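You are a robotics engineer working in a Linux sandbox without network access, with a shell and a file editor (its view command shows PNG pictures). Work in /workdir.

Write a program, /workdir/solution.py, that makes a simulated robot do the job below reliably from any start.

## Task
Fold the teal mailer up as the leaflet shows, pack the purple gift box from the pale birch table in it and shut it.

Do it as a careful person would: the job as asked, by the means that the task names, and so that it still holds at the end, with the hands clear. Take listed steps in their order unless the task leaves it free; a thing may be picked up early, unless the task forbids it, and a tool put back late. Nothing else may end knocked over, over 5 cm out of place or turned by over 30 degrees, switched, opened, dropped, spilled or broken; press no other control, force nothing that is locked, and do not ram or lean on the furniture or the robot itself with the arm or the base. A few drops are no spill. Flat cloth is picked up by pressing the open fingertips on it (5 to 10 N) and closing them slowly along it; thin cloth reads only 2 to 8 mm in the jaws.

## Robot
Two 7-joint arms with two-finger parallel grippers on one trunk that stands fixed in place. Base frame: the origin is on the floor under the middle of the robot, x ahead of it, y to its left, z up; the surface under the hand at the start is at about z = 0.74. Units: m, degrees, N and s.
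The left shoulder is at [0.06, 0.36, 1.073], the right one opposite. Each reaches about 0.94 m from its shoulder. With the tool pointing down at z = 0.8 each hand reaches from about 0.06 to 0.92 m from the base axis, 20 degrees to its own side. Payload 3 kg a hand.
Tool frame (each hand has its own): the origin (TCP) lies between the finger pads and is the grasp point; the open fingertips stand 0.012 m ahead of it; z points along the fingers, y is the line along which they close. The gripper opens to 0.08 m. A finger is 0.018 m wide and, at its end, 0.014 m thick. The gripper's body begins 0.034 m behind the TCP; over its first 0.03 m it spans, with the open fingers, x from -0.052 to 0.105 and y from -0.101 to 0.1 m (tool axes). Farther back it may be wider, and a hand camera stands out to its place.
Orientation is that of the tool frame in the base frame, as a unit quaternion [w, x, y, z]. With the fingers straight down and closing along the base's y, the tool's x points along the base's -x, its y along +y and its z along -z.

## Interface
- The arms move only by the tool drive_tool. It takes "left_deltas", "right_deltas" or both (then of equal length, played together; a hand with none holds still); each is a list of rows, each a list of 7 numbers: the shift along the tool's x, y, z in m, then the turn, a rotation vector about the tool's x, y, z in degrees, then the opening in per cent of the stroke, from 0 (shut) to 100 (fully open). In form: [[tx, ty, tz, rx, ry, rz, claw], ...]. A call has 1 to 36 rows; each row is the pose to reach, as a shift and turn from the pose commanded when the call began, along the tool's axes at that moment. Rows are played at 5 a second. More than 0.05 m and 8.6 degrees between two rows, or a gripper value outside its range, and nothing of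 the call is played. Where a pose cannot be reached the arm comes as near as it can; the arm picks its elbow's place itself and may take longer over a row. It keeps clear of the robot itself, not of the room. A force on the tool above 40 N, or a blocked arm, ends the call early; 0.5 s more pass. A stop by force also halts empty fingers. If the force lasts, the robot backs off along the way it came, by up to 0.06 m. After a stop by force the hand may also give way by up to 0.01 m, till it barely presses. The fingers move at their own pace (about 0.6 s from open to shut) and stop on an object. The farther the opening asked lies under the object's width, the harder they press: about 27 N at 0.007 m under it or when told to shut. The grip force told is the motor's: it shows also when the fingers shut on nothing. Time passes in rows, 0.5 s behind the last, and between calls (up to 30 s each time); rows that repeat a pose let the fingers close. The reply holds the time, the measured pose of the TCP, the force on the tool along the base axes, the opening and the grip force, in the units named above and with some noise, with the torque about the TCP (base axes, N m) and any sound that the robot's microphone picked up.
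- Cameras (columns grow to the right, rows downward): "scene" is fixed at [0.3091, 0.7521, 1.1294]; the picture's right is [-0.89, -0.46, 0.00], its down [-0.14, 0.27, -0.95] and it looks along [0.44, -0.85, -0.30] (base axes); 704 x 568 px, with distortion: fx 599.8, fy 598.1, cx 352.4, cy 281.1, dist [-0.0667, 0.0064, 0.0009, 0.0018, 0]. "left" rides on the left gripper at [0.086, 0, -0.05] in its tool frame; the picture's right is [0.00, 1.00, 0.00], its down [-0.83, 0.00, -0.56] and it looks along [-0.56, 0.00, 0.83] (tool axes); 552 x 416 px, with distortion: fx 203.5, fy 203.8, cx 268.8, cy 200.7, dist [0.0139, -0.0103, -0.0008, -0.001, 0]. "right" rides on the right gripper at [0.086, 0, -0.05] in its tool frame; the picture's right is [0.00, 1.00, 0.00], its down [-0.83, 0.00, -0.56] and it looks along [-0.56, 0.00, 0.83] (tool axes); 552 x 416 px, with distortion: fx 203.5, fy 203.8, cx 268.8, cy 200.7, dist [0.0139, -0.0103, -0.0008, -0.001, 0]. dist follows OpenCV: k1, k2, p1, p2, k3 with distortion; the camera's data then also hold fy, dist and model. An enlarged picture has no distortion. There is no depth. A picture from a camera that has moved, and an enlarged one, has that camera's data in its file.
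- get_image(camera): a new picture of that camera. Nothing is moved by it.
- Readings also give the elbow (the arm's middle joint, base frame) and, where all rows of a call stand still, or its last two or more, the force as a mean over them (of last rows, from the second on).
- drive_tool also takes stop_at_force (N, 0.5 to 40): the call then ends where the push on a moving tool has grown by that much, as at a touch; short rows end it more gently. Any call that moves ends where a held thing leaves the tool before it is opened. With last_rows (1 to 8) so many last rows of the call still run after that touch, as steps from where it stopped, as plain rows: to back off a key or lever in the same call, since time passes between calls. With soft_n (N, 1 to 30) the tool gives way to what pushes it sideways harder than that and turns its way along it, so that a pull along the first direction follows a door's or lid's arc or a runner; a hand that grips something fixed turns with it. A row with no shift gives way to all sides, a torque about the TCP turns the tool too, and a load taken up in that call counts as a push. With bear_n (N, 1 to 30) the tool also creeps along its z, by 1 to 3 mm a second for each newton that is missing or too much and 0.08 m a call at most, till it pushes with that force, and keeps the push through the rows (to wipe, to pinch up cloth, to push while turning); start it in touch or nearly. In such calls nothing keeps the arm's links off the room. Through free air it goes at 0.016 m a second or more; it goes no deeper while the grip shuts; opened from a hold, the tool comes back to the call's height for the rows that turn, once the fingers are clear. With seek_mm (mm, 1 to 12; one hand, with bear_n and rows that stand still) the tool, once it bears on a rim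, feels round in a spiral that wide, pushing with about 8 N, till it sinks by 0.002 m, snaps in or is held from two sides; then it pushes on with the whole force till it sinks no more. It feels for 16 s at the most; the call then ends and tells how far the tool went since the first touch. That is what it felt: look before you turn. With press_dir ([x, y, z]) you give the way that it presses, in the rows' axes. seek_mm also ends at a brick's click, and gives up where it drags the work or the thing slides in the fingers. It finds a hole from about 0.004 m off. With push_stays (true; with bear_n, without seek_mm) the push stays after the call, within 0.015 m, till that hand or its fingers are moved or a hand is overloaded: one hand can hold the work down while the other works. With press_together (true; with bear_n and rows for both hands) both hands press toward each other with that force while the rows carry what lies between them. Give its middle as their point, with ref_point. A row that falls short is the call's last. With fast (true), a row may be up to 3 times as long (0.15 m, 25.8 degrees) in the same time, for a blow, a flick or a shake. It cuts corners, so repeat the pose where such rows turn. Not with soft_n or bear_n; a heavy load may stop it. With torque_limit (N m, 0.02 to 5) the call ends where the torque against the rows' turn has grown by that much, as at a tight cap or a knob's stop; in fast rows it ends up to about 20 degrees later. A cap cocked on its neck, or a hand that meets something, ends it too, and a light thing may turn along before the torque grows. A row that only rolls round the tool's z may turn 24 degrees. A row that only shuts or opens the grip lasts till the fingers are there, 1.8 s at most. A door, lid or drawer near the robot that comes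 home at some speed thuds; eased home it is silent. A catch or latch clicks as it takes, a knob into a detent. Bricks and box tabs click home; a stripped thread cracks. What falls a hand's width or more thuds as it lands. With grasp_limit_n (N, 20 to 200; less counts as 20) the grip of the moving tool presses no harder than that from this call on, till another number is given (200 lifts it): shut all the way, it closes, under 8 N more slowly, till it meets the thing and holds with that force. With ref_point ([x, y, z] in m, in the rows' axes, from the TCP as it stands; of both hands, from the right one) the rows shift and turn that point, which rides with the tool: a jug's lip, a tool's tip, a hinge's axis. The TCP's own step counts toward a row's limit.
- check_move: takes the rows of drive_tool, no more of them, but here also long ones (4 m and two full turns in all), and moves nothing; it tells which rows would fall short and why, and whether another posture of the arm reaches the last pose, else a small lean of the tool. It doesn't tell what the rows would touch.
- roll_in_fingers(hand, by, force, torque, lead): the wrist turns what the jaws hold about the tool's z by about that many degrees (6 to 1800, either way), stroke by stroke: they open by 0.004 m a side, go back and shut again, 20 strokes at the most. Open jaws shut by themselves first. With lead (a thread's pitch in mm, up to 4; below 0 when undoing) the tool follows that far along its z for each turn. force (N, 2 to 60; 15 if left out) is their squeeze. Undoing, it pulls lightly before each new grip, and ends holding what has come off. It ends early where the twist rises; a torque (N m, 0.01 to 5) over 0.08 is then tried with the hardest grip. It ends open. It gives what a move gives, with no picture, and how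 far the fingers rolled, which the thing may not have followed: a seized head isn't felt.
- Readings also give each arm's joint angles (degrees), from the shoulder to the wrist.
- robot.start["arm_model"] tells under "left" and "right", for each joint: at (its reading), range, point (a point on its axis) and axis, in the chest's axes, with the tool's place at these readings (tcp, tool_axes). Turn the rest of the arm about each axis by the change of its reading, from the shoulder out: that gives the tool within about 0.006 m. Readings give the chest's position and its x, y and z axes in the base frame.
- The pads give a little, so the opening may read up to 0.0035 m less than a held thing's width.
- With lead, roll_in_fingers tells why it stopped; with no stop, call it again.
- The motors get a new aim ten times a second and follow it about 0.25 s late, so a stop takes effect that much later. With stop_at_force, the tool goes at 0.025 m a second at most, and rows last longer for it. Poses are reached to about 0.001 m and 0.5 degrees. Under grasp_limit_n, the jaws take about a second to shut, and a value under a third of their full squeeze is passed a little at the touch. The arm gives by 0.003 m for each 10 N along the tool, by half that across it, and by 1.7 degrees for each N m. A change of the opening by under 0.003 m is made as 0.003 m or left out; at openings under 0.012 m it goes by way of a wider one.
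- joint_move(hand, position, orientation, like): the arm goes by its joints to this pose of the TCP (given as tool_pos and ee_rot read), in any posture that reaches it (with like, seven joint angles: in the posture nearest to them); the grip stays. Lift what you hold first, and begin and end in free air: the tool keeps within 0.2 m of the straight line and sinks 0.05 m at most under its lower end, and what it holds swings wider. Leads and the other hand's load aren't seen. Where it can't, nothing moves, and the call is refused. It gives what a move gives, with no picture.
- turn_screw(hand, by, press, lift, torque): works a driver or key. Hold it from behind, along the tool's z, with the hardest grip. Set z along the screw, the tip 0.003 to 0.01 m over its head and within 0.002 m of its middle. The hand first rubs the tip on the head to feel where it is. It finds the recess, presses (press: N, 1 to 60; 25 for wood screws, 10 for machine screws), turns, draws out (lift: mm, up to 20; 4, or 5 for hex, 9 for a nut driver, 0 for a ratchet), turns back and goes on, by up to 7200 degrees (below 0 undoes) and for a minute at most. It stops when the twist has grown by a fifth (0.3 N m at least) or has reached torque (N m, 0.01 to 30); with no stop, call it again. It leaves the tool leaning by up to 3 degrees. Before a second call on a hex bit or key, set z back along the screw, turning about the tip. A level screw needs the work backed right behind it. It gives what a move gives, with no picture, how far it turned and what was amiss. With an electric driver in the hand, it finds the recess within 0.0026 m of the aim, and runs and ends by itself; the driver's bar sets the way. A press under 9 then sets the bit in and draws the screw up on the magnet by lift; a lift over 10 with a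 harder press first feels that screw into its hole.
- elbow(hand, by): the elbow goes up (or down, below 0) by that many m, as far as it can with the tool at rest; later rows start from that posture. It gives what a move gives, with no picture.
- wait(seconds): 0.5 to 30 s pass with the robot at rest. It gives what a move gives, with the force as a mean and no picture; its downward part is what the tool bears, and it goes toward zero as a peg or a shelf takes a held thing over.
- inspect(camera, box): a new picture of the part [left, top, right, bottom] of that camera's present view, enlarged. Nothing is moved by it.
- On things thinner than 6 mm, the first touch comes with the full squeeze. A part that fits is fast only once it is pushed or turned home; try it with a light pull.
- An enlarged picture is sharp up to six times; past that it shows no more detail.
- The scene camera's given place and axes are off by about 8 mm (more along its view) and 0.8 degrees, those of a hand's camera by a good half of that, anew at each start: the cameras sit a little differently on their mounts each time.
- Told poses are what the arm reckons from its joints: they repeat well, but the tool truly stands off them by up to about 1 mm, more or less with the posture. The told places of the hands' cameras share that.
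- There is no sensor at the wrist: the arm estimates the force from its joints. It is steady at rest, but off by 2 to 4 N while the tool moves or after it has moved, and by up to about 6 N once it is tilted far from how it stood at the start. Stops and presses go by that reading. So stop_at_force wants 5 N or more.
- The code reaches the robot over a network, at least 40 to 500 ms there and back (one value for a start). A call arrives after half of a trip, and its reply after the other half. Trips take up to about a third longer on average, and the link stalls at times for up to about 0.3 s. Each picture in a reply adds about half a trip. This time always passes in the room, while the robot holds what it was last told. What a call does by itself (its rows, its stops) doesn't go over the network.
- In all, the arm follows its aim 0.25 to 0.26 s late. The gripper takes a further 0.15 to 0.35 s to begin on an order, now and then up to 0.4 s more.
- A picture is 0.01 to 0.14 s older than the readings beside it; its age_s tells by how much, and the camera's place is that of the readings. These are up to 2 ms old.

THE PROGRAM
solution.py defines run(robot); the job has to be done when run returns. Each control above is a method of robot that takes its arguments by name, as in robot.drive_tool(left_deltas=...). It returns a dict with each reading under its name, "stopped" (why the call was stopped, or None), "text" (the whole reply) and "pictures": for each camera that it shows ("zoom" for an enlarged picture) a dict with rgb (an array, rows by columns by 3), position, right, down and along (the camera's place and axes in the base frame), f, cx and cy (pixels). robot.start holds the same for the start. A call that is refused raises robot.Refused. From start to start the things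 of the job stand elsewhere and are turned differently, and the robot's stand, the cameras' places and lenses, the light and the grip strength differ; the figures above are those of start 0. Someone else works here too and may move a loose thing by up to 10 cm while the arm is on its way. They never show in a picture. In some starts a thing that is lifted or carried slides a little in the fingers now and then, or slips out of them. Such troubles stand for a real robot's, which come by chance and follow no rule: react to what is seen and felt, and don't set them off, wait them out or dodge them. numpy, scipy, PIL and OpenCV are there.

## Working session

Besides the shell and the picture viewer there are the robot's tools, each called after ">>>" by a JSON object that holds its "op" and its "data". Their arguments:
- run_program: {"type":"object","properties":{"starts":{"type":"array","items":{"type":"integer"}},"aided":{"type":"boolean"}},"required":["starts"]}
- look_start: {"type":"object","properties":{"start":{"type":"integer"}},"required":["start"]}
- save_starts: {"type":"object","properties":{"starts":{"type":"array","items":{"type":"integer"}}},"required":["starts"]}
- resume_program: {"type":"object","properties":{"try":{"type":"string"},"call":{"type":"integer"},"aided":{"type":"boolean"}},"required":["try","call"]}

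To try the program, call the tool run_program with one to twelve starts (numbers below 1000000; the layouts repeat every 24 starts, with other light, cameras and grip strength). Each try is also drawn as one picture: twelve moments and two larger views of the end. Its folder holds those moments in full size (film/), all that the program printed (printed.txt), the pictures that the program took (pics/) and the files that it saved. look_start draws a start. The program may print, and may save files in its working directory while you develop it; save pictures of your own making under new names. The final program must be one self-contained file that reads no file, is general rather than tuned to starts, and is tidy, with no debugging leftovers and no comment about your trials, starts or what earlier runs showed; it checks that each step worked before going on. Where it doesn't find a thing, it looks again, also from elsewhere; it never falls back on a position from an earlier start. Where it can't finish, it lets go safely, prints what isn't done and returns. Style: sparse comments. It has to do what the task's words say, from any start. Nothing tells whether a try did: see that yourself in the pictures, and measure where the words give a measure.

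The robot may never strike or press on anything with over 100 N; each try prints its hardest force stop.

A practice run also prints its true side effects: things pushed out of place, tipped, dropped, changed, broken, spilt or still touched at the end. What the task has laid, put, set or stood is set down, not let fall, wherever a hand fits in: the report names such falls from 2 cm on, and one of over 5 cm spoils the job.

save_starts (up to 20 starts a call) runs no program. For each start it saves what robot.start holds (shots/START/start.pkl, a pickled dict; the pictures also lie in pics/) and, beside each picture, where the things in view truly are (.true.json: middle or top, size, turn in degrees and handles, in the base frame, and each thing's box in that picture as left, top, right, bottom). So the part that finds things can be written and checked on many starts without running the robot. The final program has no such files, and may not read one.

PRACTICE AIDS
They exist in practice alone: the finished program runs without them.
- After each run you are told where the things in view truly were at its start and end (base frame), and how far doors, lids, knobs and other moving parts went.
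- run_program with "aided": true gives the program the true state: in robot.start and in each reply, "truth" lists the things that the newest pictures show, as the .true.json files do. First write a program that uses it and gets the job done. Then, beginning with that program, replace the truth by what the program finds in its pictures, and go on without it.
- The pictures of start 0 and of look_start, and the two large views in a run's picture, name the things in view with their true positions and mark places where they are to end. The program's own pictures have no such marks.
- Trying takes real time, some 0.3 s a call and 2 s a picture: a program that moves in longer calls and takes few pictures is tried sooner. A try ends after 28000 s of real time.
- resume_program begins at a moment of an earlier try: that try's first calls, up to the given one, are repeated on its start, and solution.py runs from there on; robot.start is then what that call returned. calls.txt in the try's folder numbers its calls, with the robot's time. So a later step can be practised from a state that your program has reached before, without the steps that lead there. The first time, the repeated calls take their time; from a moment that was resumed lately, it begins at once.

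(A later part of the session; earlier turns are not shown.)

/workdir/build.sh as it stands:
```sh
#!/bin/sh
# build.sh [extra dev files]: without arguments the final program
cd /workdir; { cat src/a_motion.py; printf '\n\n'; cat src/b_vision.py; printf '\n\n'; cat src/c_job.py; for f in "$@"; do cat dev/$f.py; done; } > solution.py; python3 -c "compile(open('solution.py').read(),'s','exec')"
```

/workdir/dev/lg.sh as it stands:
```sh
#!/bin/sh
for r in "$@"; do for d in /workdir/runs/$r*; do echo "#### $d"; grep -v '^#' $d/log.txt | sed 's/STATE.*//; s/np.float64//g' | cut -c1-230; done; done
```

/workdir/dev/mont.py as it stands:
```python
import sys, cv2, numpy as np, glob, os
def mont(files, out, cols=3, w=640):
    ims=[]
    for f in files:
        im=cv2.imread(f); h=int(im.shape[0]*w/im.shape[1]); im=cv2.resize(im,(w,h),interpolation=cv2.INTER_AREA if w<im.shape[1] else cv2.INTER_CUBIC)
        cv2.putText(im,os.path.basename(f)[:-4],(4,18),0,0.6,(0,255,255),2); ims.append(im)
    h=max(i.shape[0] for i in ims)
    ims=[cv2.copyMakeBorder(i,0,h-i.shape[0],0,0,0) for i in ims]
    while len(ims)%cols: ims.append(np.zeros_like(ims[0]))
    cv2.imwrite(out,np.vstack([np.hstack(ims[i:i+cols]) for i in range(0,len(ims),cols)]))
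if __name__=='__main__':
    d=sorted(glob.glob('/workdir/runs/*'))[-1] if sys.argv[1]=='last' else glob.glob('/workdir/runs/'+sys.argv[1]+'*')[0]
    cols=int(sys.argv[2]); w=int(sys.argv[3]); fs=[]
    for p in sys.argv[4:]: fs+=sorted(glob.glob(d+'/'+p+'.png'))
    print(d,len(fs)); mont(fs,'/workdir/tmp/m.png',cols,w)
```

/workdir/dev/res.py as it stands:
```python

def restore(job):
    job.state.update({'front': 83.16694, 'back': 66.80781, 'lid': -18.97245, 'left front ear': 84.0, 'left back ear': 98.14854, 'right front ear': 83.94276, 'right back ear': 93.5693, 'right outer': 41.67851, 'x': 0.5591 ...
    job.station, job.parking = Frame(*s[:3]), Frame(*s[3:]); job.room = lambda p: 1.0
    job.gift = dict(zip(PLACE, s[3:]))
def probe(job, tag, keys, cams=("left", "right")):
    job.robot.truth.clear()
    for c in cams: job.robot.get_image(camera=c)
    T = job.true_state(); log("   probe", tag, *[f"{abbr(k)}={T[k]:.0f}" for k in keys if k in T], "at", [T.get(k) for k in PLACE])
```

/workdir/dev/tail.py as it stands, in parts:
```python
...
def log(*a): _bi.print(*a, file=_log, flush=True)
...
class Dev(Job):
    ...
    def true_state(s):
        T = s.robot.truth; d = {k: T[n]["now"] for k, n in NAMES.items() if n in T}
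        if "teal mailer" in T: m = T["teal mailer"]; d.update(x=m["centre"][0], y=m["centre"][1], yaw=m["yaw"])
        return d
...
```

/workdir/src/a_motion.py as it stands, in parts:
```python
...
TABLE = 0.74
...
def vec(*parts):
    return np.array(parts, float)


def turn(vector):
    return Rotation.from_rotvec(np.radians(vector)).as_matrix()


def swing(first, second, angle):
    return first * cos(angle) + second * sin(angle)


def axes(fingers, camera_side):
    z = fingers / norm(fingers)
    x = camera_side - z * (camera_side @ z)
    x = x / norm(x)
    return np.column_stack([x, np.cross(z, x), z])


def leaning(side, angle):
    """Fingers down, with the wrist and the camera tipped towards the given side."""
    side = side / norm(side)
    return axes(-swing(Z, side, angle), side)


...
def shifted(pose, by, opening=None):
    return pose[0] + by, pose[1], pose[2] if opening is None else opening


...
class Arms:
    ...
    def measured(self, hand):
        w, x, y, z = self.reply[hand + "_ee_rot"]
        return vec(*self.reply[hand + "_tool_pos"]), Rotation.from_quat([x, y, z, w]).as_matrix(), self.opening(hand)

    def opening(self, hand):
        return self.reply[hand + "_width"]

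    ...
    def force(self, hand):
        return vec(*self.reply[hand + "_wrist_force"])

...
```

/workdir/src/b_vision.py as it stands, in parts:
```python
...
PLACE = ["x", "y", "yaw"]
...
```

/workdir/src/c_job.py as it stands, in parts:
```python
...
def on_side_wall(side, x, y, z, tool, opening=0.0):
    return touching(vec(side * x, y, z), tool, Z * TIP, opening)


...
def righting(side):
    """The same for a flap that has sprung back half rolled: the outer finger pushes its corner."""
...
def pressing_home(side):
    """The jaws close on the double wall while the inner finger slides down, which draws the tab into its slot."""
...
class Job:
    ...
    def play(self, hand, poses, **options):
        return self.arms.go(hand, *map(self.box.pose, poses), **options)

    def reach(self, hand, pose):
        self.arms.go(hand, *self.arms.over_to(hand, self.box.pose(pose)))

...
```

```bash
cd /workdir; python3 dev/mont.py 062 3 600 'pics/272_right' 'pics/275_right' 'pics/281_right' 'pics/273_scene' 'pics/276_scene' 'pics/282_scene'; grep '^#' runs/062*/log.txt | cut -c1-260 | head -50
```

```text
/workdir/runs/062_start11 6
#1 t=510.4 drive n=15 l p=[0.5726 0.0993 0.8053] F=[0.0, -0.7, -1.3] w=0.0799 g=0.0 q=[-53  83  70 120 -67  41 -47] 
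#2 t=512.2 drive n=5 l p=[0.573  0.1    0.7954] F=[-1.4, -1.5, -1.1] w=0.0799 g=0.1 q=[-53  83  69 120 -67  40 -48] 
#3 t=514.7 drive n=8 l p=[0.5736 0.0999 0.7911] F=[0.0, 0.6, 7.8] w=0.0537 g=0.1 q=[-52  83  68 119 -68  40 -48] 
#4 t=519.0 drive n=18 r p=[ 0.5413 -0.1045  0.7865] F=[1.4, 0.5, 0.1] w=0.0799 g=0.2 q=[-54  79  66 127 -86  38  73] 
#5 t=525.0 drive n=26 r p=[ 0.5463 -0.0635  0.7882] F=[0.1, 0.0, 1.8] w=0.0313 g=0.2 q=[-36  70  68 117 -79  58  82] 
#8 t=530.4 drive n=20 r p=[ 0.5457 -0.073   0.7625] F=[-1.1, -0.7, 12.7] w=0.0082 g=33.5 q=[-27  68  65 112 -78  68  84] 
#11 t=535.1 drive n=16 r p=[ 0.5455 -0.0752  0.7609] F=[0.4, -1.7, 6.7] w=0.0075 g=33.8 q=[-29  68  64 113 -78  66  83] 
#14 t=539.8 drive n=16 r p=[ 0.5454 -0.0756  0.7597] F=[0.3, -3.4, 3.4] w=0.0071 g=34.1 q=[-29  69  65 113 -78  66  83] 
#17 t=541.8 drive n=3 r p=[ 0.5457 -0.0696  0.7655] F=[-0.7, -1.2, -0.8] w=0.0224 g=0.3 q=[-29  68  65 113 -78  66  83] 
#20 t=547.6 drive n=22 r p=[ 0.5458 -0.0734  0.7636] F=[-2.5, -4.4, 16.8] w=0.0085 g=19.5 q=[-27  67  64 111 -77  69  84] 
#23 t=552.3 drive n=16 r p=[ 0.5452 -0.0744  0.7613] F=[-0.4, -0.9, 5.6] w=0.0075 g=29.9 q=[-29  68  64 113 -78  66  83] 
#26 t=557.2 drive n=16 r p=[ 0.545  -0.0755  0.7601] F=[0.1, -2.4, 5.8] w=0.0075 g=30.0 q=[-29  68  64 113 -78  66  83] 
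#29 t=559.2 drive n=3 r p=[ 0.5456 -0.0697  0.7648] F=[-0.5, -0.3, -0.1] w=0.0218 g=0.0 q=[-29  68  65 113 -78  66  83] 
#32 t=565.6 drive n=22 r p=[ 0.5467 -0.0739  0.7662] F=[-2.6, -4.9, 21.3] w=0.0082 g=34.2 q=[-27  67  64 112 -77  68  84] 
#35 t=570.2 drive n=16 r p=[ 0.5466 -0.0746  0.7638] F=[-3.7, -3.4, 13.7] w=0.0075 g=32.4 q=[-29  68  65 113 -78  66  83] 
#38 t=574.9 drive n=16 r p=[ 0.5461 -0.0749  0.7622] F=[-1.4, -2.1, 9.6] w=0.0075 g=31.5 q=[-29  68  64 113 -78  66  83] 
#41 t=577.4 drive n=3 r p=[ 0.5457 -0.0701  0.7649] F=[-1.4, -2.0, -1.9] w=0.0221 g=0.8 q=[-29  68  65 113 -78  65  83] 
#44 t=583.3 drive n=22 r p=[ 0.5465 -0.0729  0.7664] F=[-4.0, -3.5, 21.9] w=0.0082 g=33.8 q=[-27  67  65 112 -77  68  84] 
#47 t=587.9 drive n=16 r p=[ 0.5462 -0.0741  0.7648] F=[1.2, -1.0, 15.3] w=0.0088 g=34.1 q=[-29  67  64 113 -77  66  83] 
#50 t=592.6 drive n=16 r p=[ 0.5464 -0.0742  0.7637] F=[-1.0, -1.9, 14.0] w=0.0088 g=33.9 q=[-28  67  64 113 -77  66  83] 
#53 t=594.6 drive n=3 r p=[ 0.5457 -0.0702  0.765 ] F=[-0.6, -2.6, -0.5] w=0.0221 g=0.9 q=[-29  68  65 113 -78  66  83] 
#56 t=597.1 drive n=5 r p=[ 0.545  -0.0757  0.76  ] F=[0.7, -0.8, -1.4] w=0.0303 g=0.0 q=[-33  69  65 116 -80  59  82] 
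```

View /workdir/tmp/m.png

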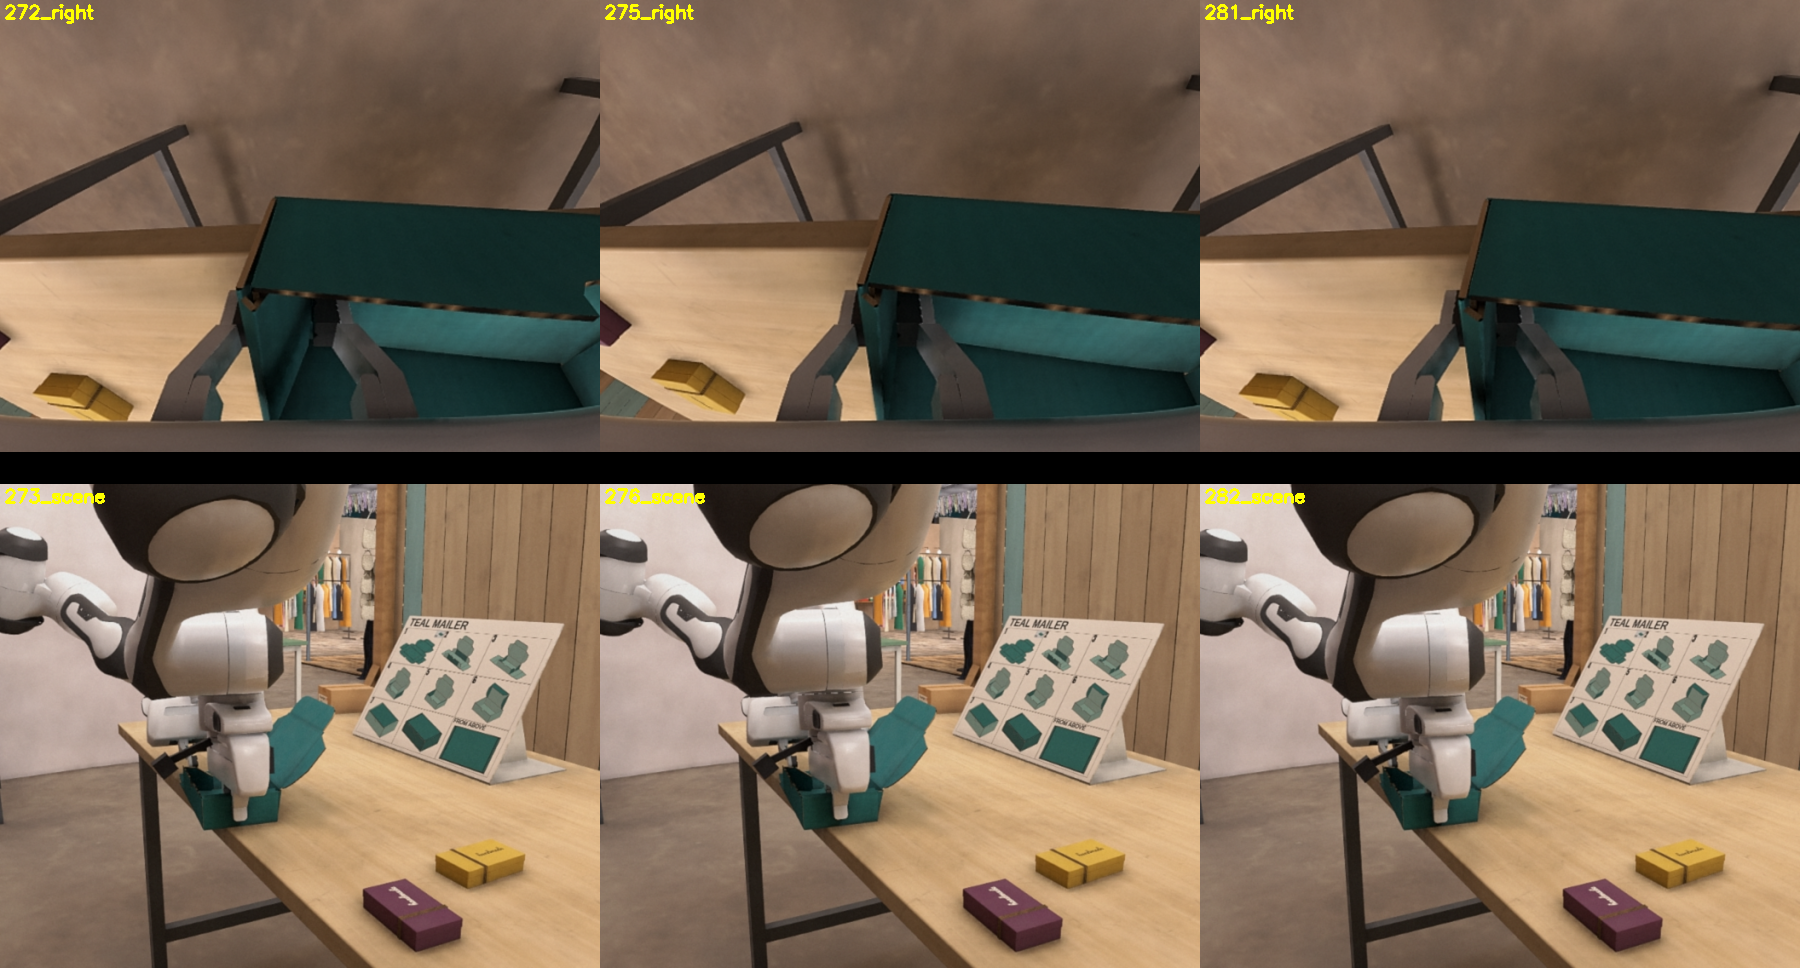

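```bash
cd /workdir; for r in 060 061; do echo $r; grep probe runs/$r*/log.txt; done; dev/lg.sh 059_start10 059_start11 | cut -c1-260 | grep -A3 -E 'lock the|####|raise the (left|right)'; grep -l probe runs/0[3-5]*/log.txt
```

```text
060
   probe left n=1 click=False fr=83 ba=69 li=-22 rfe=83 rbe=83 ro=40 lfe=86 lbe=88 at [0.559, 0.0, -97.0]
   probe left n=8 click=False fr=87 ba=83 li=-34 rfe=83 rbe=83 ro=40 lfe=87 lbe=89 at [0.558, 0.0, -97.0]
   probe right n=35 click=False fr=87 ba=84 rfe=90 rbe=90 ro=90 rt=91 ri=49 lfe=89 lbe=90 at [0.558, 0.0, -97.0]
   probe right n=15 click=False fr=88 ba=83 rfe=90 rbe=90 ro=91 rt=72 ri=109 lfe=96 lbe=93 at [0.559, 0.001, -97.0]
   probe right n=2 click=False fr=88 ba=83 rfe=90 rbe=90 ro=91 rt=80 ri=100 lfe=95 lbe=93 at [0.559, 0.0, -97.0]
   probe right n=2 click=True fr=88 ba=84 rfe=90 rbe=90 ro=91 rt=88 ri=93 lfe=94 lbe=92 at [0.558, -0.001, -97.0]
   probe right n=5 click=False fr=88 ba=84 rfe=89 rbe=89 ro=89 rt=86 ri=93 lfe=93 lbe=91 at [0.558, -0.001, -97.0]
061
   probe left n=1 click=False fr=83 ba=69 li=-22 rfe=83 rbe=83 ro=40 lfe=86 lbe=88 at [0.559, 0.0, -97.0]
   probe left n=8 click=False fr=86 ba=82 li=-33 rfe=83 rbe=83 ro=40 lfe=87 lbe=89 at [0.559, 0.0, -96.0]
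   probe right n=31 click=False fr=86 ba=83 rfe=90 rbe=90 ro=90 rt=86 ri=27 lfe=86 lbe=89 at [0.558, 0.0, -97.0]
   probe right n=20 click=False fr=86 ba=83 rfe=90 rbe=90 ro=91 rt=76 ri=105 lfe=93 lbe=94 at [0.559, 0.001, -97.0]
   probe right n=2 click=False fr=86 ba=83 rfe=90 rbe=90 ro=91 rt=87 ri=94 lfe=93 lbe=94 at [0.559, 0.001, -97.0]
   probe right n=3 click=False fr=86 ba=83 rfe=89 rbe=89 ro=89 rt=84 ri=95 lfe=93 lbe=94 at [0.559, 0.001, -97.0]
   probe right n=20 click=False fr=86 ba=83 rfe=90 rbe=90 ro=91 rt=83 ri=98 lfe=96 lbe=96 at [0.559, 0.001, -97.0]
   probe right n=2 click=True fr=86 ba=84 rfe=90 rbe=90 ro=91 rt=90 ri=91 lfe=95 lbe=95 at [0.559, 0.0, -97.0]
   probe right n=5 click=False fr=87 ba=84 rfe=89 rbe=89 ro=89 rt=88 ri=91 lfe=94 lbe=94 at [0.559, 0.0, -97.0]
#### /workdir/runs/059_start10
   survey obs01  true=(0.663,0.238,-52.0) err=(6.1,0.9,0.2)
   station [0.5321 0.07   0.74  ] -7.951386703658792e-15 true edge 0.53 parking [ 0.6071 -0.31    0.74  ] gift {'x': (0.8371816846213084), 'y': (0.003930298084656466), 'yaw': (98.93294772088448)} {'x': 0.815, 'y': -0.001, 'yaw': -
== put the gift box aside (call 5, t=9.6) 
--
== raise the right side (call 145, t=344.5) 
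   look obs19 0.94 true=(0.561,0.07,-97.0) err=(-0.6,-0.6,-0.1) lfe=80/84 lbe=84/94 rfe=79/84 rbe=82/92 ro=40/42
== lock the right side (call 154, t=367.3) 
   look obs20 0.93 true=(0.565,0.067,-99.0) err=(1.5,-0.0,-0.3) li=-26/-28 lfe=81/84 lbe=84/94 rfe=89/89 rbe=89/89 ro=89/90 rt=90/89 ri=90/89
== move the mailer (call 166, t=400.5) 
   look obs21 0.93 true=(0.561,0.071,-83.0) err=(1.0,-0.3,0.1) li=-25/-27 lfe=80/84 lbe=84/94 rfe=89/89 rbe=89/89 ro=89/90 rt=90/89 ri=90/89
== raise the left side (call 173, t=416.7) 
   look obs22 0.93 true=(0.561,0.071,-83.0) err=(1.1,0.6,0.1) li=-25/-27 lfe=84/84 lbe=84/94 lo=40/42 rfe=89/89 rbe=89/89 ro=89/90 rt=90/89 ri=90/89
== lock the left side (call 180, t=438.6) 
   look obs23 0.94 true=(0.561,0.072,-83.0) err=(1.5,-0.3,0.0) li=-25/-25 lbe=89/91 lo=89/91 lt=93/45 li=86/49 rfe=89/89 rbe=89/89 ro=89/90 rt=90/89 ri=90/89
== move the mailer (call 194, t=477.7) 
   look obs24 0.94 true=(0.579,0.07,-90.0) err=(4.0,-0.3,0.2) lfe=89/87 lbe=89/91 lo=89/91 lt=93/45 li=86/49 rfe=89/89 rbe=89/89 ro=89/90 rt=90/89 ri=90/89
--
#### /workdir/runs/059_start11
   survey obs01  true=(0.676,-0.016,173.0) err=(-1.6,-4.3,-0.0)
   station [0.5301 0.     0.74  ] -0.5729386976834944 true edge 0.53 parking [ 0.6013 -0.3807  0.74  ] gift {'x': (0.6349506372796504), 'y': (-0.30310636685004466), 'yaw': (262.1165629102507)} {'x': 0.64, 'y': -0.297, 'yaw': 82.0,
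== put the gift box aside (call 5, t=9.6) 
--
== raise the right side (call 171, t=432.0) 
   look obs22 0.93 true=(0.559,0.0,-97.0) err=(0.2,-0.3,0.0) lfe=86/84 lbe=88/98 rfe=83/84 rbe=83/94 ro=40/42
== lock the right side (call 180, t=456.9) 
   look obs23 0.92 true=(0.561,0.008,-98.0) err=(0.3,-1.0,0.7) lfe=86/84 lbe=88/98 rfe=84/79 rbe=83/91 ro=52/62 rt=37/57 ri=72/49
   look obs24 0.95 true=(0.56,0.008,-98.0) err=(-1.0,-1.4,0.0) lfe=87/84 lbe=89/98 rfe=83/75 rbe=82/101 ro=49/60 rt=38/66 ri=72/49
   look obs25 0.95 true=(0.557,0.007,-97.0) err=(-1.6,-0.4,-0.3) lfe=84/84 lbe=89/98 rfe=83/73 rbe=79/125 ro=46/61 rt=38/74 ri=72/49
```

```bash
cd /workdir; cat dev/geo.py | head -80; cat dev/mkres.py; cat dev/dry.py | head -80
```

```text
import numpy as np, cv2, pickle, itertools
from scipy.spatial.transform import Rotation as Rot
from scipy.spatial import ConvexHull
np.set_printoptions(precision=4, suppress=True, linewidth=200)
def rv(v): return Rot.from_rotvec(np.radians(v)).as_matrix()
def unit(v): v=np.asarray(v,float); return v/np.linalg.norm(v)
def frame(z,x):
    z=unit(z); x=np.asarray(x,float); x=unit(x-z*(x@z)); return np.column_stack([x,np.cross(z,x),z])
def q2R(q): return Rot.from_quat([q[1], q[2], q[3], q[0]]).as_matrix()
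def box(x,y,z): return np.array(list(itertools.product(x,y,z)),float)
def cyl(a,b,r,n=12):
    a=np.array(a,float);b=np.array(b,float); d=unit(b-a); F=frame(d,[0.3,0.5,0.81]); t=np.arange(n)*2*np.pi/n
    ring=r*(np.outer(np.cos(t),F[:,0])+np.outer(np.sin(t),F[:,1])); return np.vstack([a+ring,b+ring])
CAMR=np.array([[0,1,0],[-0.83,0,-0.56],[-0.56,0,0.83]]).T
def hand(w):
    P={}
    for s,n in((1,'f+'),(-1,'f-')):
        o=w/2
        P[n+'tip']=box((-0.009,0.009),(s*o,s*(o+0.0135)),(0.012,-0.006))
        P[n]=np.vstack([box((-0.009,0.009),(s*(o+0.006),s*(o+0.0135)),(-0.005,)),box((-0.0105,0.0105),(s*(o+0.012),s*(o+0.026)),(-0.024,)),box((-0.0105,0.0105),(s*(o+0.004),s*(o+0.026)),(-0.036,))])
    P['body']=np.vstack([box((-0.016,0.016),(-0.098,0.098),(-0.034,)),box((-0.02,0.02),(-0.102,0.102),(-0.045,)),box((-0.027,0.027),(-0.102,0.102),(-0.085,)),box((-0.031,0.031),(-0.09,0.09),(-0.105,))])
    P['blk']=box((-0.052,-0.025),(-0.02,0.02),(-0.046,-0.09))
    P['cam']=box((-0.0125,0.0125),(-0.0125,0.0125),(-0.027,-0.002))@CAMR.T+[0.086,0,-0.05]
    P['stalk']=cyl([0.03,0,-0.1],[0.09,0,-0.062],0.006,6)
    P['pilot']=box((-0.04,0.04),(-0.09,-0.03),(-0.105,-0.145))
    P['cable']=box((-0.015,0.015),(0.03,0.102),(-0.1,-0.127))
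    P['l7']=cyl([0,0,-0.1],[0,0,-0.16],0.045)
    return P
AM=pickle.load(open('/workdir/shots/0/start.pkl','rb'))['arm_model']
CH=np.array([0,0,1.0731])
def fk(h,q):
    m=AM[h]; R=np.eye(3); t=np.zeros(3); pts=[];axs=[];Ts=[]
    for i in range(7):
        a=R@unit(m['axis'][i]); p=R@np.array(m['point'][i])+t
        pts.append(p+CH); axs.append(a)
        Q=Rot.from_rotvec(a*np.radians(q[i]-m['at'][i])).as_matrix()
        R=Q@R; t=Q@(t-p)+p
    Rt=Rot.from_matrix(np.array(m['tool_axes']).T).as_matrix()
    return R@np.array(m['tcp'])+t+CH, R@Rt, np.array(pts), np.array(axs)
def ik(h,p,R,q0=None,it=100):
    m=AM[h]; q=np.array(m['at'] if q0 is None else q0,float); rg=np.array(m['range']); mid=rg.mean(1); half=(rg[:,1]-rg[:,0])/2
    for k in range(it):
        pp,RR,pts,axs=fk(h,q)
        e=np.r_[p-pp,0.3*Rot.from_matrix(R@RR.T).as_rotvec()]
        J=np.vstack([np.cross(axs,pp-pts).T,0.3*axs.T])
        n=np.linalg.norm(e)
        if n>0.1:e*=0.1/n
        Ji=J.T@np.linalg.inv(J@J.T+1e-4*np.eye(6))
        u=(q-mid)/half
        dq=Ji@e+(np.eye(7)-Ji@J)@(-0.15*u**5-0.02*np.radians(q-m['at'])*[0,0,1,0,0,0,0])*(k<it-10)
        q=np.clip(q+np.degrees(dq),rg[:,0],rg[:,1])
        if n<2e-4 and np.abs(dq).max()<2e-3:break
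    return q,n,np.min(np.minimum(q-rg[:,0],rg[:,1]-q))
def links(h,q):
    p,R,pts,axs=fk(h,q); P={}
    w=pts[5]; f=p-R[:,2]*0.207; a6=axs[5]
    P['l6']=np.vstack([cyl(f+R[:,2]*0.05,f-R[:,2]*0.075,0.046),cyl(w-a6*0.05,w+a6*0.05,0.05)])
    d=unit(w-pts[3]); sg=1
    P['l5']=np.vstack([cyl(w,w+sg*a6*0.125,0.05),cyl(w-d*0.2,w-d*0.2+sg*a6*0.08,0.04)])
    P['l5b']=cyl(w-d*0.15,pts[3],0.06)
    u=R@unit([1,-1,0])
    return P
def proj(p,P):
    d=np.asarray(P)-p['position']; w=d@p['along']; x=(d@p['right'])/w; y=(d@p['down'])/w
    k1,k2,p1,p2,k3=p.get('dist',np.zeros(5)); r2=x*x+y*y; f=1+k1*r2+k2*r2*r2
    return np.stack([(x*f+2*p1*x*y+p2*(r2+2*x*x))*p['f']+p['cx'],(y*f+p1*(r2+2*y*y)+2*p2*x*y)*p.get('fy',p['f'])+p['cy']],-1)

from scipy.optimize import nnls
def dist(A,B):
    ca,cb=A.mean(0),B.mean(0)
    g=np.linalg.norm(ca-cb)-np.linalg.norm(A-ca,axis=1).max()-np.linalg.norm(B-cb,axis=1).max()
    if g>0.04: return g
    W=30.0; na,nb=len(A),len(B)
    Mx=np.vstack([np.hstack([(A-ca).T,-(B-ca).T]),W*np.r_[np.ones(na),np.zeros(nb)],W*np.r_[np.zeros(na),np.ones(nb)]])
    x,r=nnls(Mx,np.array([0,0,0,W,W]),maxiter=2000); return np.linalg.norm(Mx[:3]@x)
def world(h,p,R,w=0.0,arm=True,q0=None):
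    P={k:v@R.T+p for k,v in hand(w).items()}; info=None
    if arm:
        q,e,mg=ik(h,p,R,q0); P.update(links(h,q)); info=(q.round(0),round(e,4),round(mg))
    return P,info
"""python3 dev/mkres.py RUN 'step text' -> dev/res.py with restore(job); prints the call number"""
import sys,re
line=[l for l in open(f'/workdir/runs/{sys.argv[1]}/log.txt') if l.startswith('== '+sys.argv[2])][int(sys.argv[3]) if len(sys.argv)>3 else 0]
st,sn=re.search(r'STATE (\{.*\}) STATION (\[.*\])',line).groups()
open('/workdir/dev/res.py','w').write(f'''
def restore(job):
    job.state.update({st}); s = {sn}
    job.station, job.parking = Frame(*s[:3]), Frame(*s[3:]); job.room = lambda p: 1.0
    job.gift = dict(zip(PLACE, s[3:]))
def probe(job, tag, keys, cams=("left", "right")):
    job.robot.truth.clear()
    for c in cams: job.robot.get_image(camera=c)
    T = job.true_state(); log("   probe", tag, *[f"{{abbr(k)}}={{T[k]:.0f}}" for k in keys if k in T], "at", [T.get(k) for k in PLACE])
''')
print(re.search(r'call (\d+)',line)[1])
"""dry run: python3 dev/dry.py x_e y_c [step filter]"""
exec(open('/workdir/dev/obs.py').read().split("if __name__")[0])
sys.path.insert(0,'/workdir/dev'); import geo
xe,yc=float(sys.argv[1]),float(sys.argv[2]); flt=sys.argv[3:]
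class R: start=pickle.load(open('/workdir/shots/0/start.pkl','rb'))
class DryArms(Arms):
    rec=[]; q={h:np.array(ELBOW_OUT,float) for h in HANDS.values()}
    def move(s,ways,step=0.04,twist=8.0,**k):
        rows={h:s._rows(h,w,step,twist) for h,w in ways.items()}
        for i in range(max(map(len,rows.values()))):
            for h,r in rows.items(): s.aim[h]=s.commanded[h]=r[min(i,len(r)-1)]
            s.rec.append((dict(s.aim),list(rows)))
        return True
    def force(s,h): return vec(0,0,10)
    def pause(s,t): pass
    def retire(s,poses): s.move({h:s.over_to(h,p)[:2]+[p] for h,p in poses.items()})
class Dry(Job):
    def take_gift(s,h):
        g=s.gift_grasp(s.parking,h,0.07); s.arms.go('right',*s.arms.over_to('right',g)); s.arms.grip('right',0.051); return 0
    def achieve(s,what,step,expected,done,tries=3):
        s.arms.rec.clear(); step(0); s.arms.retire(s.viewpoints); s.state.update(expected)
        if flt and not any(f in what for f in flt): return
        q={h:geo.ik(h,*s.viewpoints[h][:2],ELBOW_OUT)[0] for h in HANDS.values()}; best={}; W={}
        T={'table':geo.box((xe,xe+0.7),(-0.6,0.9),(0.71,0.74)),'leaf':np.vstack([geo.box((xe+0.35,),(-0.2,0.5),(0.74,)),geo.box((xe+0.48,),(-0.2,0.5),(0.74,1.0))]),
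           'yel':geo.box((xe+0.165,xe+0.255),(yc-0.215,yc-0.165),(0.74,0.761)),'pink':geo.box((xe+0.165,xe+0.255),(yc+0.325,yc+0.375),(0.74,0.761))}
        def note(k,d,tag):
            if k not in best or d<best[k][0]: best[k]=(d,tag)
        for i,(P,moved) in enumerate(s.arms.rec):
            for h in (P if i==0 else moved):
                p,Rm,w=P[h]; q[h],e,m=geo.ik(h,p,Rm,q[h],it=16); note('ik',-e,f'{h[0]}{i}'); note('lim',m/1000,f'{h[0]}{i}j{np.argmin(np.minimum(q[h]-np.array(geo.AM[h]["range"])[:,0],np.array(geo.AM[h]["range"])[:,1]-q[h]))+1}')
                W[h]={k:v@Rm.T+p for k,v in geo.hand(w).items()}; W[h].update(geo.links(h,q[h]))
                if i%2==0:
                  for k,v in W[h].items():
                    if v[:,2].min()<0.79:
                        for n in ('table','yel','pink'):
                            if not (n=='table' and k.endswith('tip')): note(n,geo.dist(v,T[n]),f'{h[0]}{i}{k}')
                    if v[:,0].max()>xe+0.3: note('leaf',geo.dist(v,T['leaf']),f'{h[0]}{i}{k}')
            if i%2==0 and norm(P['left'][0]-P['right'][0])<0.36:
                d,a,b=geo.closest(W['left'],W['right'],1)[0]; note('hh',d/1000,f'{i}{a}/{b}')
        print(f'{what[:26]:26} n={len(s.arms.rec)}',*[f'{k}={1000*d:.0f}({t})' for k,(d,t) in best.items() if d<{'ik':-0.001,'lim':0.008}.get(k,0.025)],flush=True)
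j=Dry(R); j.arms=DryArms(R); j.station=Frame(xe,yc,0); j.parking=j.station.child(0.075,-0.37,-90); j.state.update(x=xe+0.025,y=yc,yaw=0)
j.arms.retire(j.viewpoints); j.survey=j.calibrate=lambda:0; j.gift_parked=lambda:True; j.run()
```

```bash
cd /workdir; cat > dev/x.py <<'EOF'
K = ["front", "back", "lid", "right front ear", "right back ear", "right outer", "right top", "right inner"]
def tilted(side, z, opening, tilt=22, y=0.02):
    return vec(side * 0.0833, y, z), turn(X * tilt) @ axes(-Z, -Y), opening
def main(job):
    restore(job); job.state.update({"x": 0.5613, "y": 0.007, "yaw": -97.3, "right outer": 62, "right top": 57, "right inner": 49, "front": 84, "back": 75})
    side, hand, other = 1, "right", "left"
    def p(poses, tag, **o):
        r = job.play(hand, poses, **o); probe(job, f"{tag} click={r} F={job.arms.force(hand)} z={job.arms.measured(hand)[0][2]-TABLE:.4f} w={job.arms.opening(hand)}", K, ("right", "scene"))
    tool = leaning(-X * side, 35)
    job.reach(other, on_side_wall(-side, 0.0865, 0, 0.056, tool, 0.08))
    job.play(other, [on_side_wall(-side, 0.0865, 0, 0.046, tool, 0.08)], step=0.002)
    job.play(other, [on_side_wall(-side, 0.0865, 0, 0.045 - 0.007 * t, tool, 0.077 - 0.023 * t) for t in np.linspace(0, 1, 8)])
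    way = righting(side)
    job.reach(hand, shifted(way[0], X * side * 0.025))
    p(way, "righted")
    p(pressing_home(side)[:14], "closed")
    p([tilted(side, 0.028, 0.0095)], "tilted", twist=3)
    for z in (0.024, 0.022, 0.020, 0.018, 0.0165):
        p([tilted(side, z, 0.0095)] * 3, f"z={z}")
    p([tilted(side, 0.0165, 0)] * 5, "squeezed")
    p([tilted(side, 0.0165, 0.03)] * 5, "opened")
    p([tilted(side, 0.03, 0.03)] * 3, "lifted")
EOF
./build.sh tail res x
```

```text
(no output)
```

>>> {"op": "resume_program", "data": {"try": "059_start11", "call": 195, "aided": true}}

```text
start 11: the program ran to its end; ended at 552 s after 40 calls; force stops 0; side effects: po box left front ear is still touched; po box left back ear is still touched; po box right inner is still touched; po box left dust is still touched; picture: runs/063_start11/film.png
truly, at the start (base frame, m): teal mailer middle [0.676, -0.016, 0.741], turned 173.0 degrees; gift box middle [0.64, -0.297, 0.75], turned 82.0 degrees; teal mailer inside top [0.675, -0.02, 0.742], turned 173.0 degrees; teal mailer right lid wing middle [0.564, -0.15, 0.741], turned to 0.0 degrees (shut 90.0, open 0.0); teal mailer tuck flap middle [0.648, -0.228, 0.741], turned to -0.0 degrees (shut 90.0, open 0.0); teal mailer right back ear middle [0.562, -0.073, 0.741], turned to 0.0 degrees (shut 90.0, open 0.0); teal mailer lid middle [0.657, -0.16, 0.741], turned to -0.0 degrees (shut 90.0, open 0.0); teal mailer right front ear middle [0.581, 0.068, 0.741], turned to -0.0 degrees (shut 90.0, open 0.0); gift box middle [0.74, -0.33, 0.75], turned 3.0 degrees; teal mailer back wall middle [0.666, -0.088, 0.741], turned to -0.0 degrees (shut 90.0, open 0.0); teal mailer right inner wall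 middle [0.521, 0.004, 0.741], turned to -0.0 degrees (shut 90.0, open 0.0); teal mailer front wall middle [0.685, 0.056, 0.741], turned to 0.0 degrees (shut 90.0, open 0.0); teal mailer right wall top middle [0.545, 0.001, 0.741], turned to -0.0 degrees (shut 90.0, open 0.0); teal mailer right outer wall middle [0.569, -0.002, 0.741], turned to -0.0 degrees (shut 90.0, open 0.0); gift box middle [0.74, 0.35, 0.75], turned 5.0 degrees; teal mailer left lid wing middle [0.749, -0.174, 0.741], turned to 0.0 degrees (shut 90.0, open 0.0)
truly, at the end (base frame, m): teal mailer middle [0.573, 0.005, 0.741], turned -95.0 degrees; gift box middle [0.601, -0.384, 0.75], turned 89.0 degrees; teal mailer inside top [0.577, 0.004, 0.742], turned -95.0 degrees; teal mailer right outer wall middle [0.565, -0.081, 0.763], turned to 88.3 degrees (shut 90.0, open 0.0); teal mailer right inner wall middle [0.566, -0.069, 0.768], turned to 99.6 degrees (shut 90.0, open 0.0); teal mailer right wall top middle [0.565, -0.08, 0.786], turned to 58.3 degrees (shut 90.0, open 0.0); teal mailer right back ear middle [0.597, -0.082, 0.764], turned to 89.1 degrees (shut 90.0, open 0.0); teal mailer right front ear middle [0.534, -0.076, 0.763], turned to 89.2 degrees (shut 90.0, open 0.0); teal mailer left front ear middle [0.549, 0.089, 0.763], turned to 94.7 degrees (shut 90.0, open 0.0); teal mailer left back ear middle [0.613, 0.082, 0.764], turned to 97.2 degrees (shut 90.0, open 0.0); teal mailer left outer wall middle [0.583, 0.112, 0.741], turned to 0.8 degrees (shut 90.0, open 0.0); teal mailer left wall top middle [0.586, 0.136, 0.742], turned to 0.7 degrees (shut 90.0, open 0.0); teal mailer left inner wall middle [0.588, 0.16, 0.743], turned to 0.5 degrees (shut 90.0, open 0.0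); teal mailer back wall middle [0.627, 0.0, 0.763], turned to 83.0 degrees (shut 90.0, open 0.0); teal mailer front wall middle [0.52, 0.01, 0.763], turned to 84.5 degrees (shut 90.0, open 0.0); teal mailer right lid wing middle [0.653, -0.096, 0.826], turned to 0.0 degrees (shut 90.0, open 0.0)
truly, parts that move: teal mailer right lid wing turns from 90 (shut) to 0 (open) degrees: 0 at the start, 0 to 0 on the way, 0 at the end; teal mailer tuck flap turns from 90 (shut) to 0 (open) degrees: -0 at the start, -0 to 1.3 on the way, 1.3 at the end; teal mailer right back ear turns from 90 (shut) to 0 (open) degrees: 0 at the start, 0 to 90 on the way, 89.1 at the end; teal mailer lid turns from 90 (shut) to 0 (open) degrees: -0 at the start, -32.9 to -0 on the way, -32.9 at the end; teal mailer right front ear turns from 90 (shut) to 0 (open) degrees: -0 at the start, -0 to 90 on the way, 89.2 at the end; teal mailer back wall turns from 90 (shut) to 0 (open) degrees: -0 at the start, -0 to 83.6 on the way, 83 at the end; teal mailer right inner wall turns from 90 (shut) to 0 (open) degrees: -0 at the start, -0 to 119.4 on the way, 99.6 at the end; teal mailer front wall turns from 90 (shut) to 0 (open) degrees: 0 at the start, 0 to 88.7 on the way, 84.5 at the end
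Done 37 551.2
```

```bash
cd /workdir; grep probe runs/063*/log.txt; ls runs/063*/pics | tail -20;  python3 dev/mont.py 063 3 600 'pics/*_right' 
```

```text
   probe righted click=False F=[1.7 0.6 1.4] z=0.0484 w=0.0316 fr=89 ba=84 rfe=89 rbe=88 ro=80 rt=33 ri=90 at [0.562, 0.015, -98.0]
   probe closed click=False F=[-0.4  1.8  0. ] z=0.0236 w=0.0133 fr=88 ba=82 rfe=90 rbe=90 ro=90 rt=60 ri=119 at [0.561, 0.012, -98.0]
   probe tilted click=False F=[-2.  -2.3 -0.4] z=0.0276 w=0.0095 fr=87 ba=83 rfe=90 rbe=90 ro=90 rt=57 ri=119 at [0.571, 0.004, -92.0]
   probe z=0.024 click=False F=[-1.  -2.1  0.4] z=0.0233 w=0.0092 fr=86 ba=83 rfe=90 rbe=90 ro=90 rt=59 ri=119 at [0.571, 0.004, -92.0]
   probe z=0.022 click=False F=[-0.4 -3.7  2.4] z=0.0219 w=0.0095 fr=85 ba=83 rfe=90 rbe=90 ro=90 rt=59 ri=118 at [0.571, 0.004, -93.0]
   probe z=0.02 click=False F=[-0.1 -2.9  5.8] z=0.0215 w=0.0095 fr=85 ba=83 rfe=90 rbe=90 ro=90 rt=62 ri=115 at [0.571, 0.004, -93.0]
   probe z=0.018 click=False F=[-0.9 -4.1  9.6] z=0.0209 w=0.0099 fr=85 ba=83 rfe=90 rbe=90 ro=90 rt=70 ri=107 at [0.571, 0.004, -93.0]
   probe z=0.0165 click=False F=[-0.6 -4.3 12.3] z=0.0205 w=0.0099 fr=85 ba=83 rfe=90 rbe=90 ro=90 rt=74 ri=103 at [0.571, 0.004, -93.0]
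   probe squeezed click=False F=[-1.3 -4.3 11.9] z=0.0204 w=0.0068 fr=85 ba=83 rfe=90 rbe=90 ro=90 rt=76 ri=104 at [0.574, 0.005, -95.0]
   probe opened click=False F=[ 0.4 -0.4  0.4] z=0.0206 w=0.0303 fr=85 ba=83 rfe=89 rbe=89 ro=90 rt=73 ri=105 at [0.573, 0.005, -95.0]
   probe lifted click=False F=[-0.4 -0.5 -0.5] z=0.0297 w=0.0306 fr=84 ba=83 rfe=89 rbe=89 ro=88 rt=58 ri=100 at [0.573, 0.005, -95.0]
266_right.json
266_right.png
267_scene.json
267_scene.png
269_right.json
269_right.png
270_scene.json
270_scene.png
272_right.json
272_right.png
273_scene.json
273_scene.png
275_right.json
275_right.png
276_scene.json
276_scene.png
278_right.json
278_right.png
279_scene.json
279_scene.png
/workdir/runs/063_start11 12
```

```bash
cd /workdir; ls runs/063*/pics | head -8; python3 dev/mont.py 063 3 600 'pics/25[147]_right' 'pics/26[09]_right' 'pics/272_right' 'pics/25[58]_scene' 'pics/270_scene'
```

```text
239_zoom.json
239_zoom.png
240_left.json
240_left.png
241_right.json
241_right.png
248_right.json
248_right.png
/workdir/runs/063_start11 9
```

View /workdir/tmp/m.png

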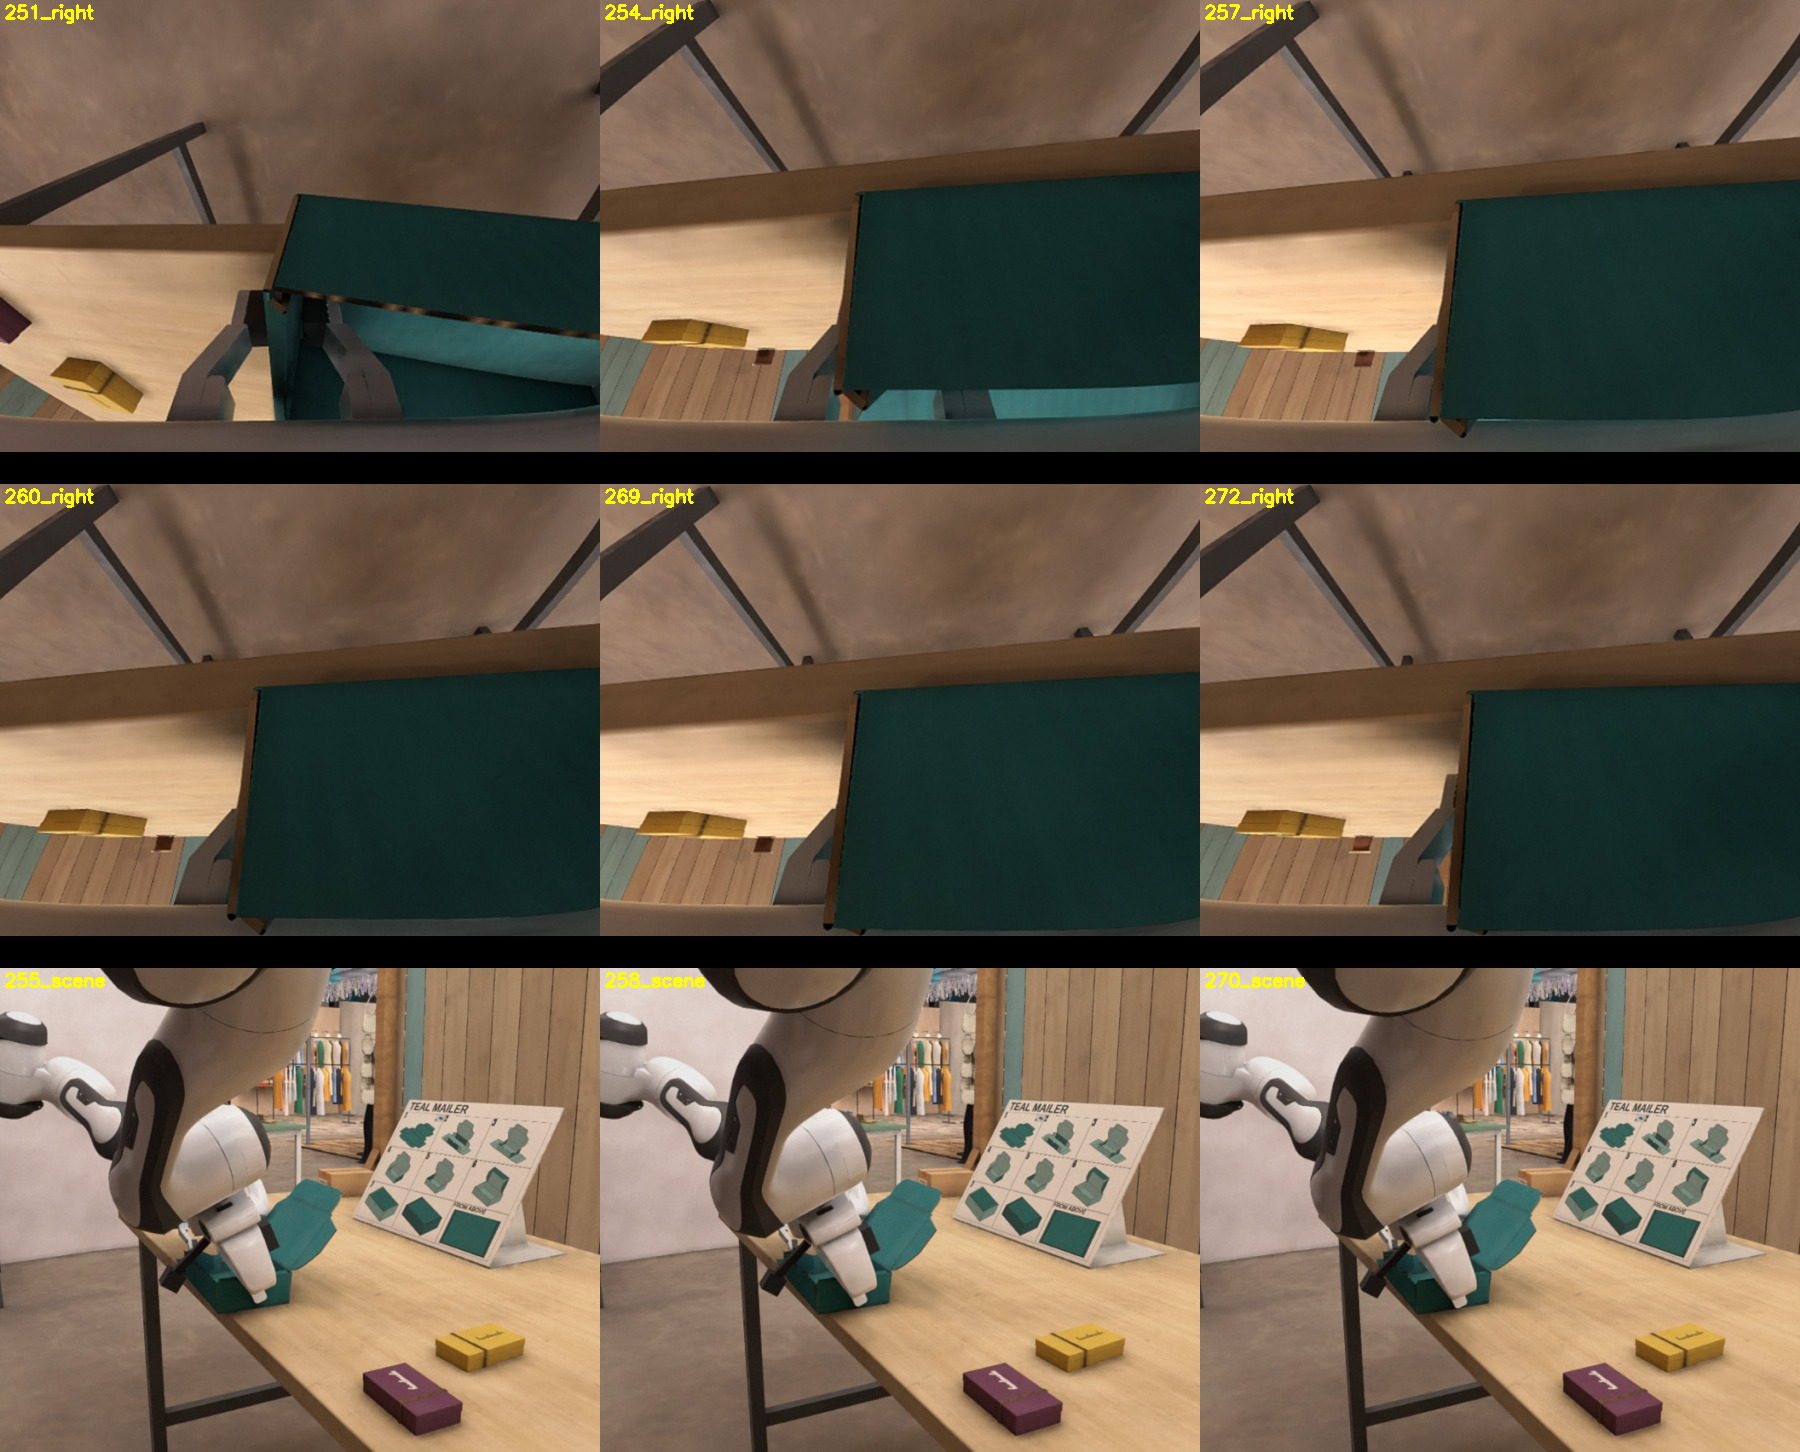

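```bash
cd /workdir; cat > dev/x.py <<'EOF'
K = ["front", "back", "lid", "right front ear", "right back ear", "right outer", "right top", "right inner"]
def tilted(side, z, opening, tilt=22, y=0.0):
    return vec(side * 0.0833, y, z), turn(X * tilt) @ axes(-Z, -Y), opening
def wallprobe(job, hand, tag, cams):
    job.robot.truth.clear()
    for c in cams: job.robot.get_image(camera=c)
    T = job.true_state(); o, t, i = (T.get(f"{hand} {k}", np.nan) for k in ("outer", "top", "inner"))
    e = swing(X, Z, o) * 44.1 + swing(X, Z, o + t) * 4.7 + swing(X, Z, o + t + i) * 43.1 + Z
    log(f"   probe {tag} F={job.arms.force(hand)} z={job.arms.measured(hand)[0][2]-TABLE:.4f} w={job.arms.opening(hand)} o/t/i={o}/{t}/{i} end=({e[0]:.1f},{e[2]:.1f}) fr={T.get('front')} ba={T.get('back')} at", [T.get(k) for k in PLACE])
def main(job):
    restore(job); job.state.update({"x": 0.5613, "y": 0.007, "yaw": -97.3, "right outer": 62, "right top": 57, "right inner": 49, "front": 84, "back": 75})
    side, hand, other = 1, "right", "left"
    def p(poses, tag, **o):
        r = job.play(hand, poses, **o); wallprobe(job, hand, f"{tag} click={r}", ("right", "scene"))
    tool = leaning(-X * side, 35)
    job.reach(other, on_side_wall(-side, 0.0865, 0, 0.056, tool, 0.08))
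    job.play(other, [on_side_wall(-side, 0.0865, 0, 0.046, tool, 0.08)], step=0.002)
    job.play(other, [on_side_wall(-side, 0.0865, 0, 0.045 - 0.007 * t, tool, 0.077 - 0.023 * t) for t in np.linspace(0, 1, 8)])
    way = righting(side)
    job.reach(hand, shifted(way[0], X * side * 0.025))
    p(way, "righted")
    p(pressing_home(side)[:14], "closed")
    p([tilted(side, 0.026, 0.013)], "tilted", twist=3)
    for z in (0.018, 0.016):
        p([tilted(side, z, 0.013)] * 3, f"z={z}")
    p([tilted(side, 0.016, 0.009)] * 5, "0.009")
    for z in (0.014, 0.012, 0.0105):
        p([tilted(side, z, 0.009)] * 3, f"z={z}")
    p([tilted(side, 0.0105, 0)] * 5, "squeezed")
    p([tilted(side, 0.0105, 0.03)] * 5, "opened")
    p([tilted(side, 0.03, 0.03)] * 3, "lifted")
EOF
./build.sh tail res x
```

```text
(no output)
```

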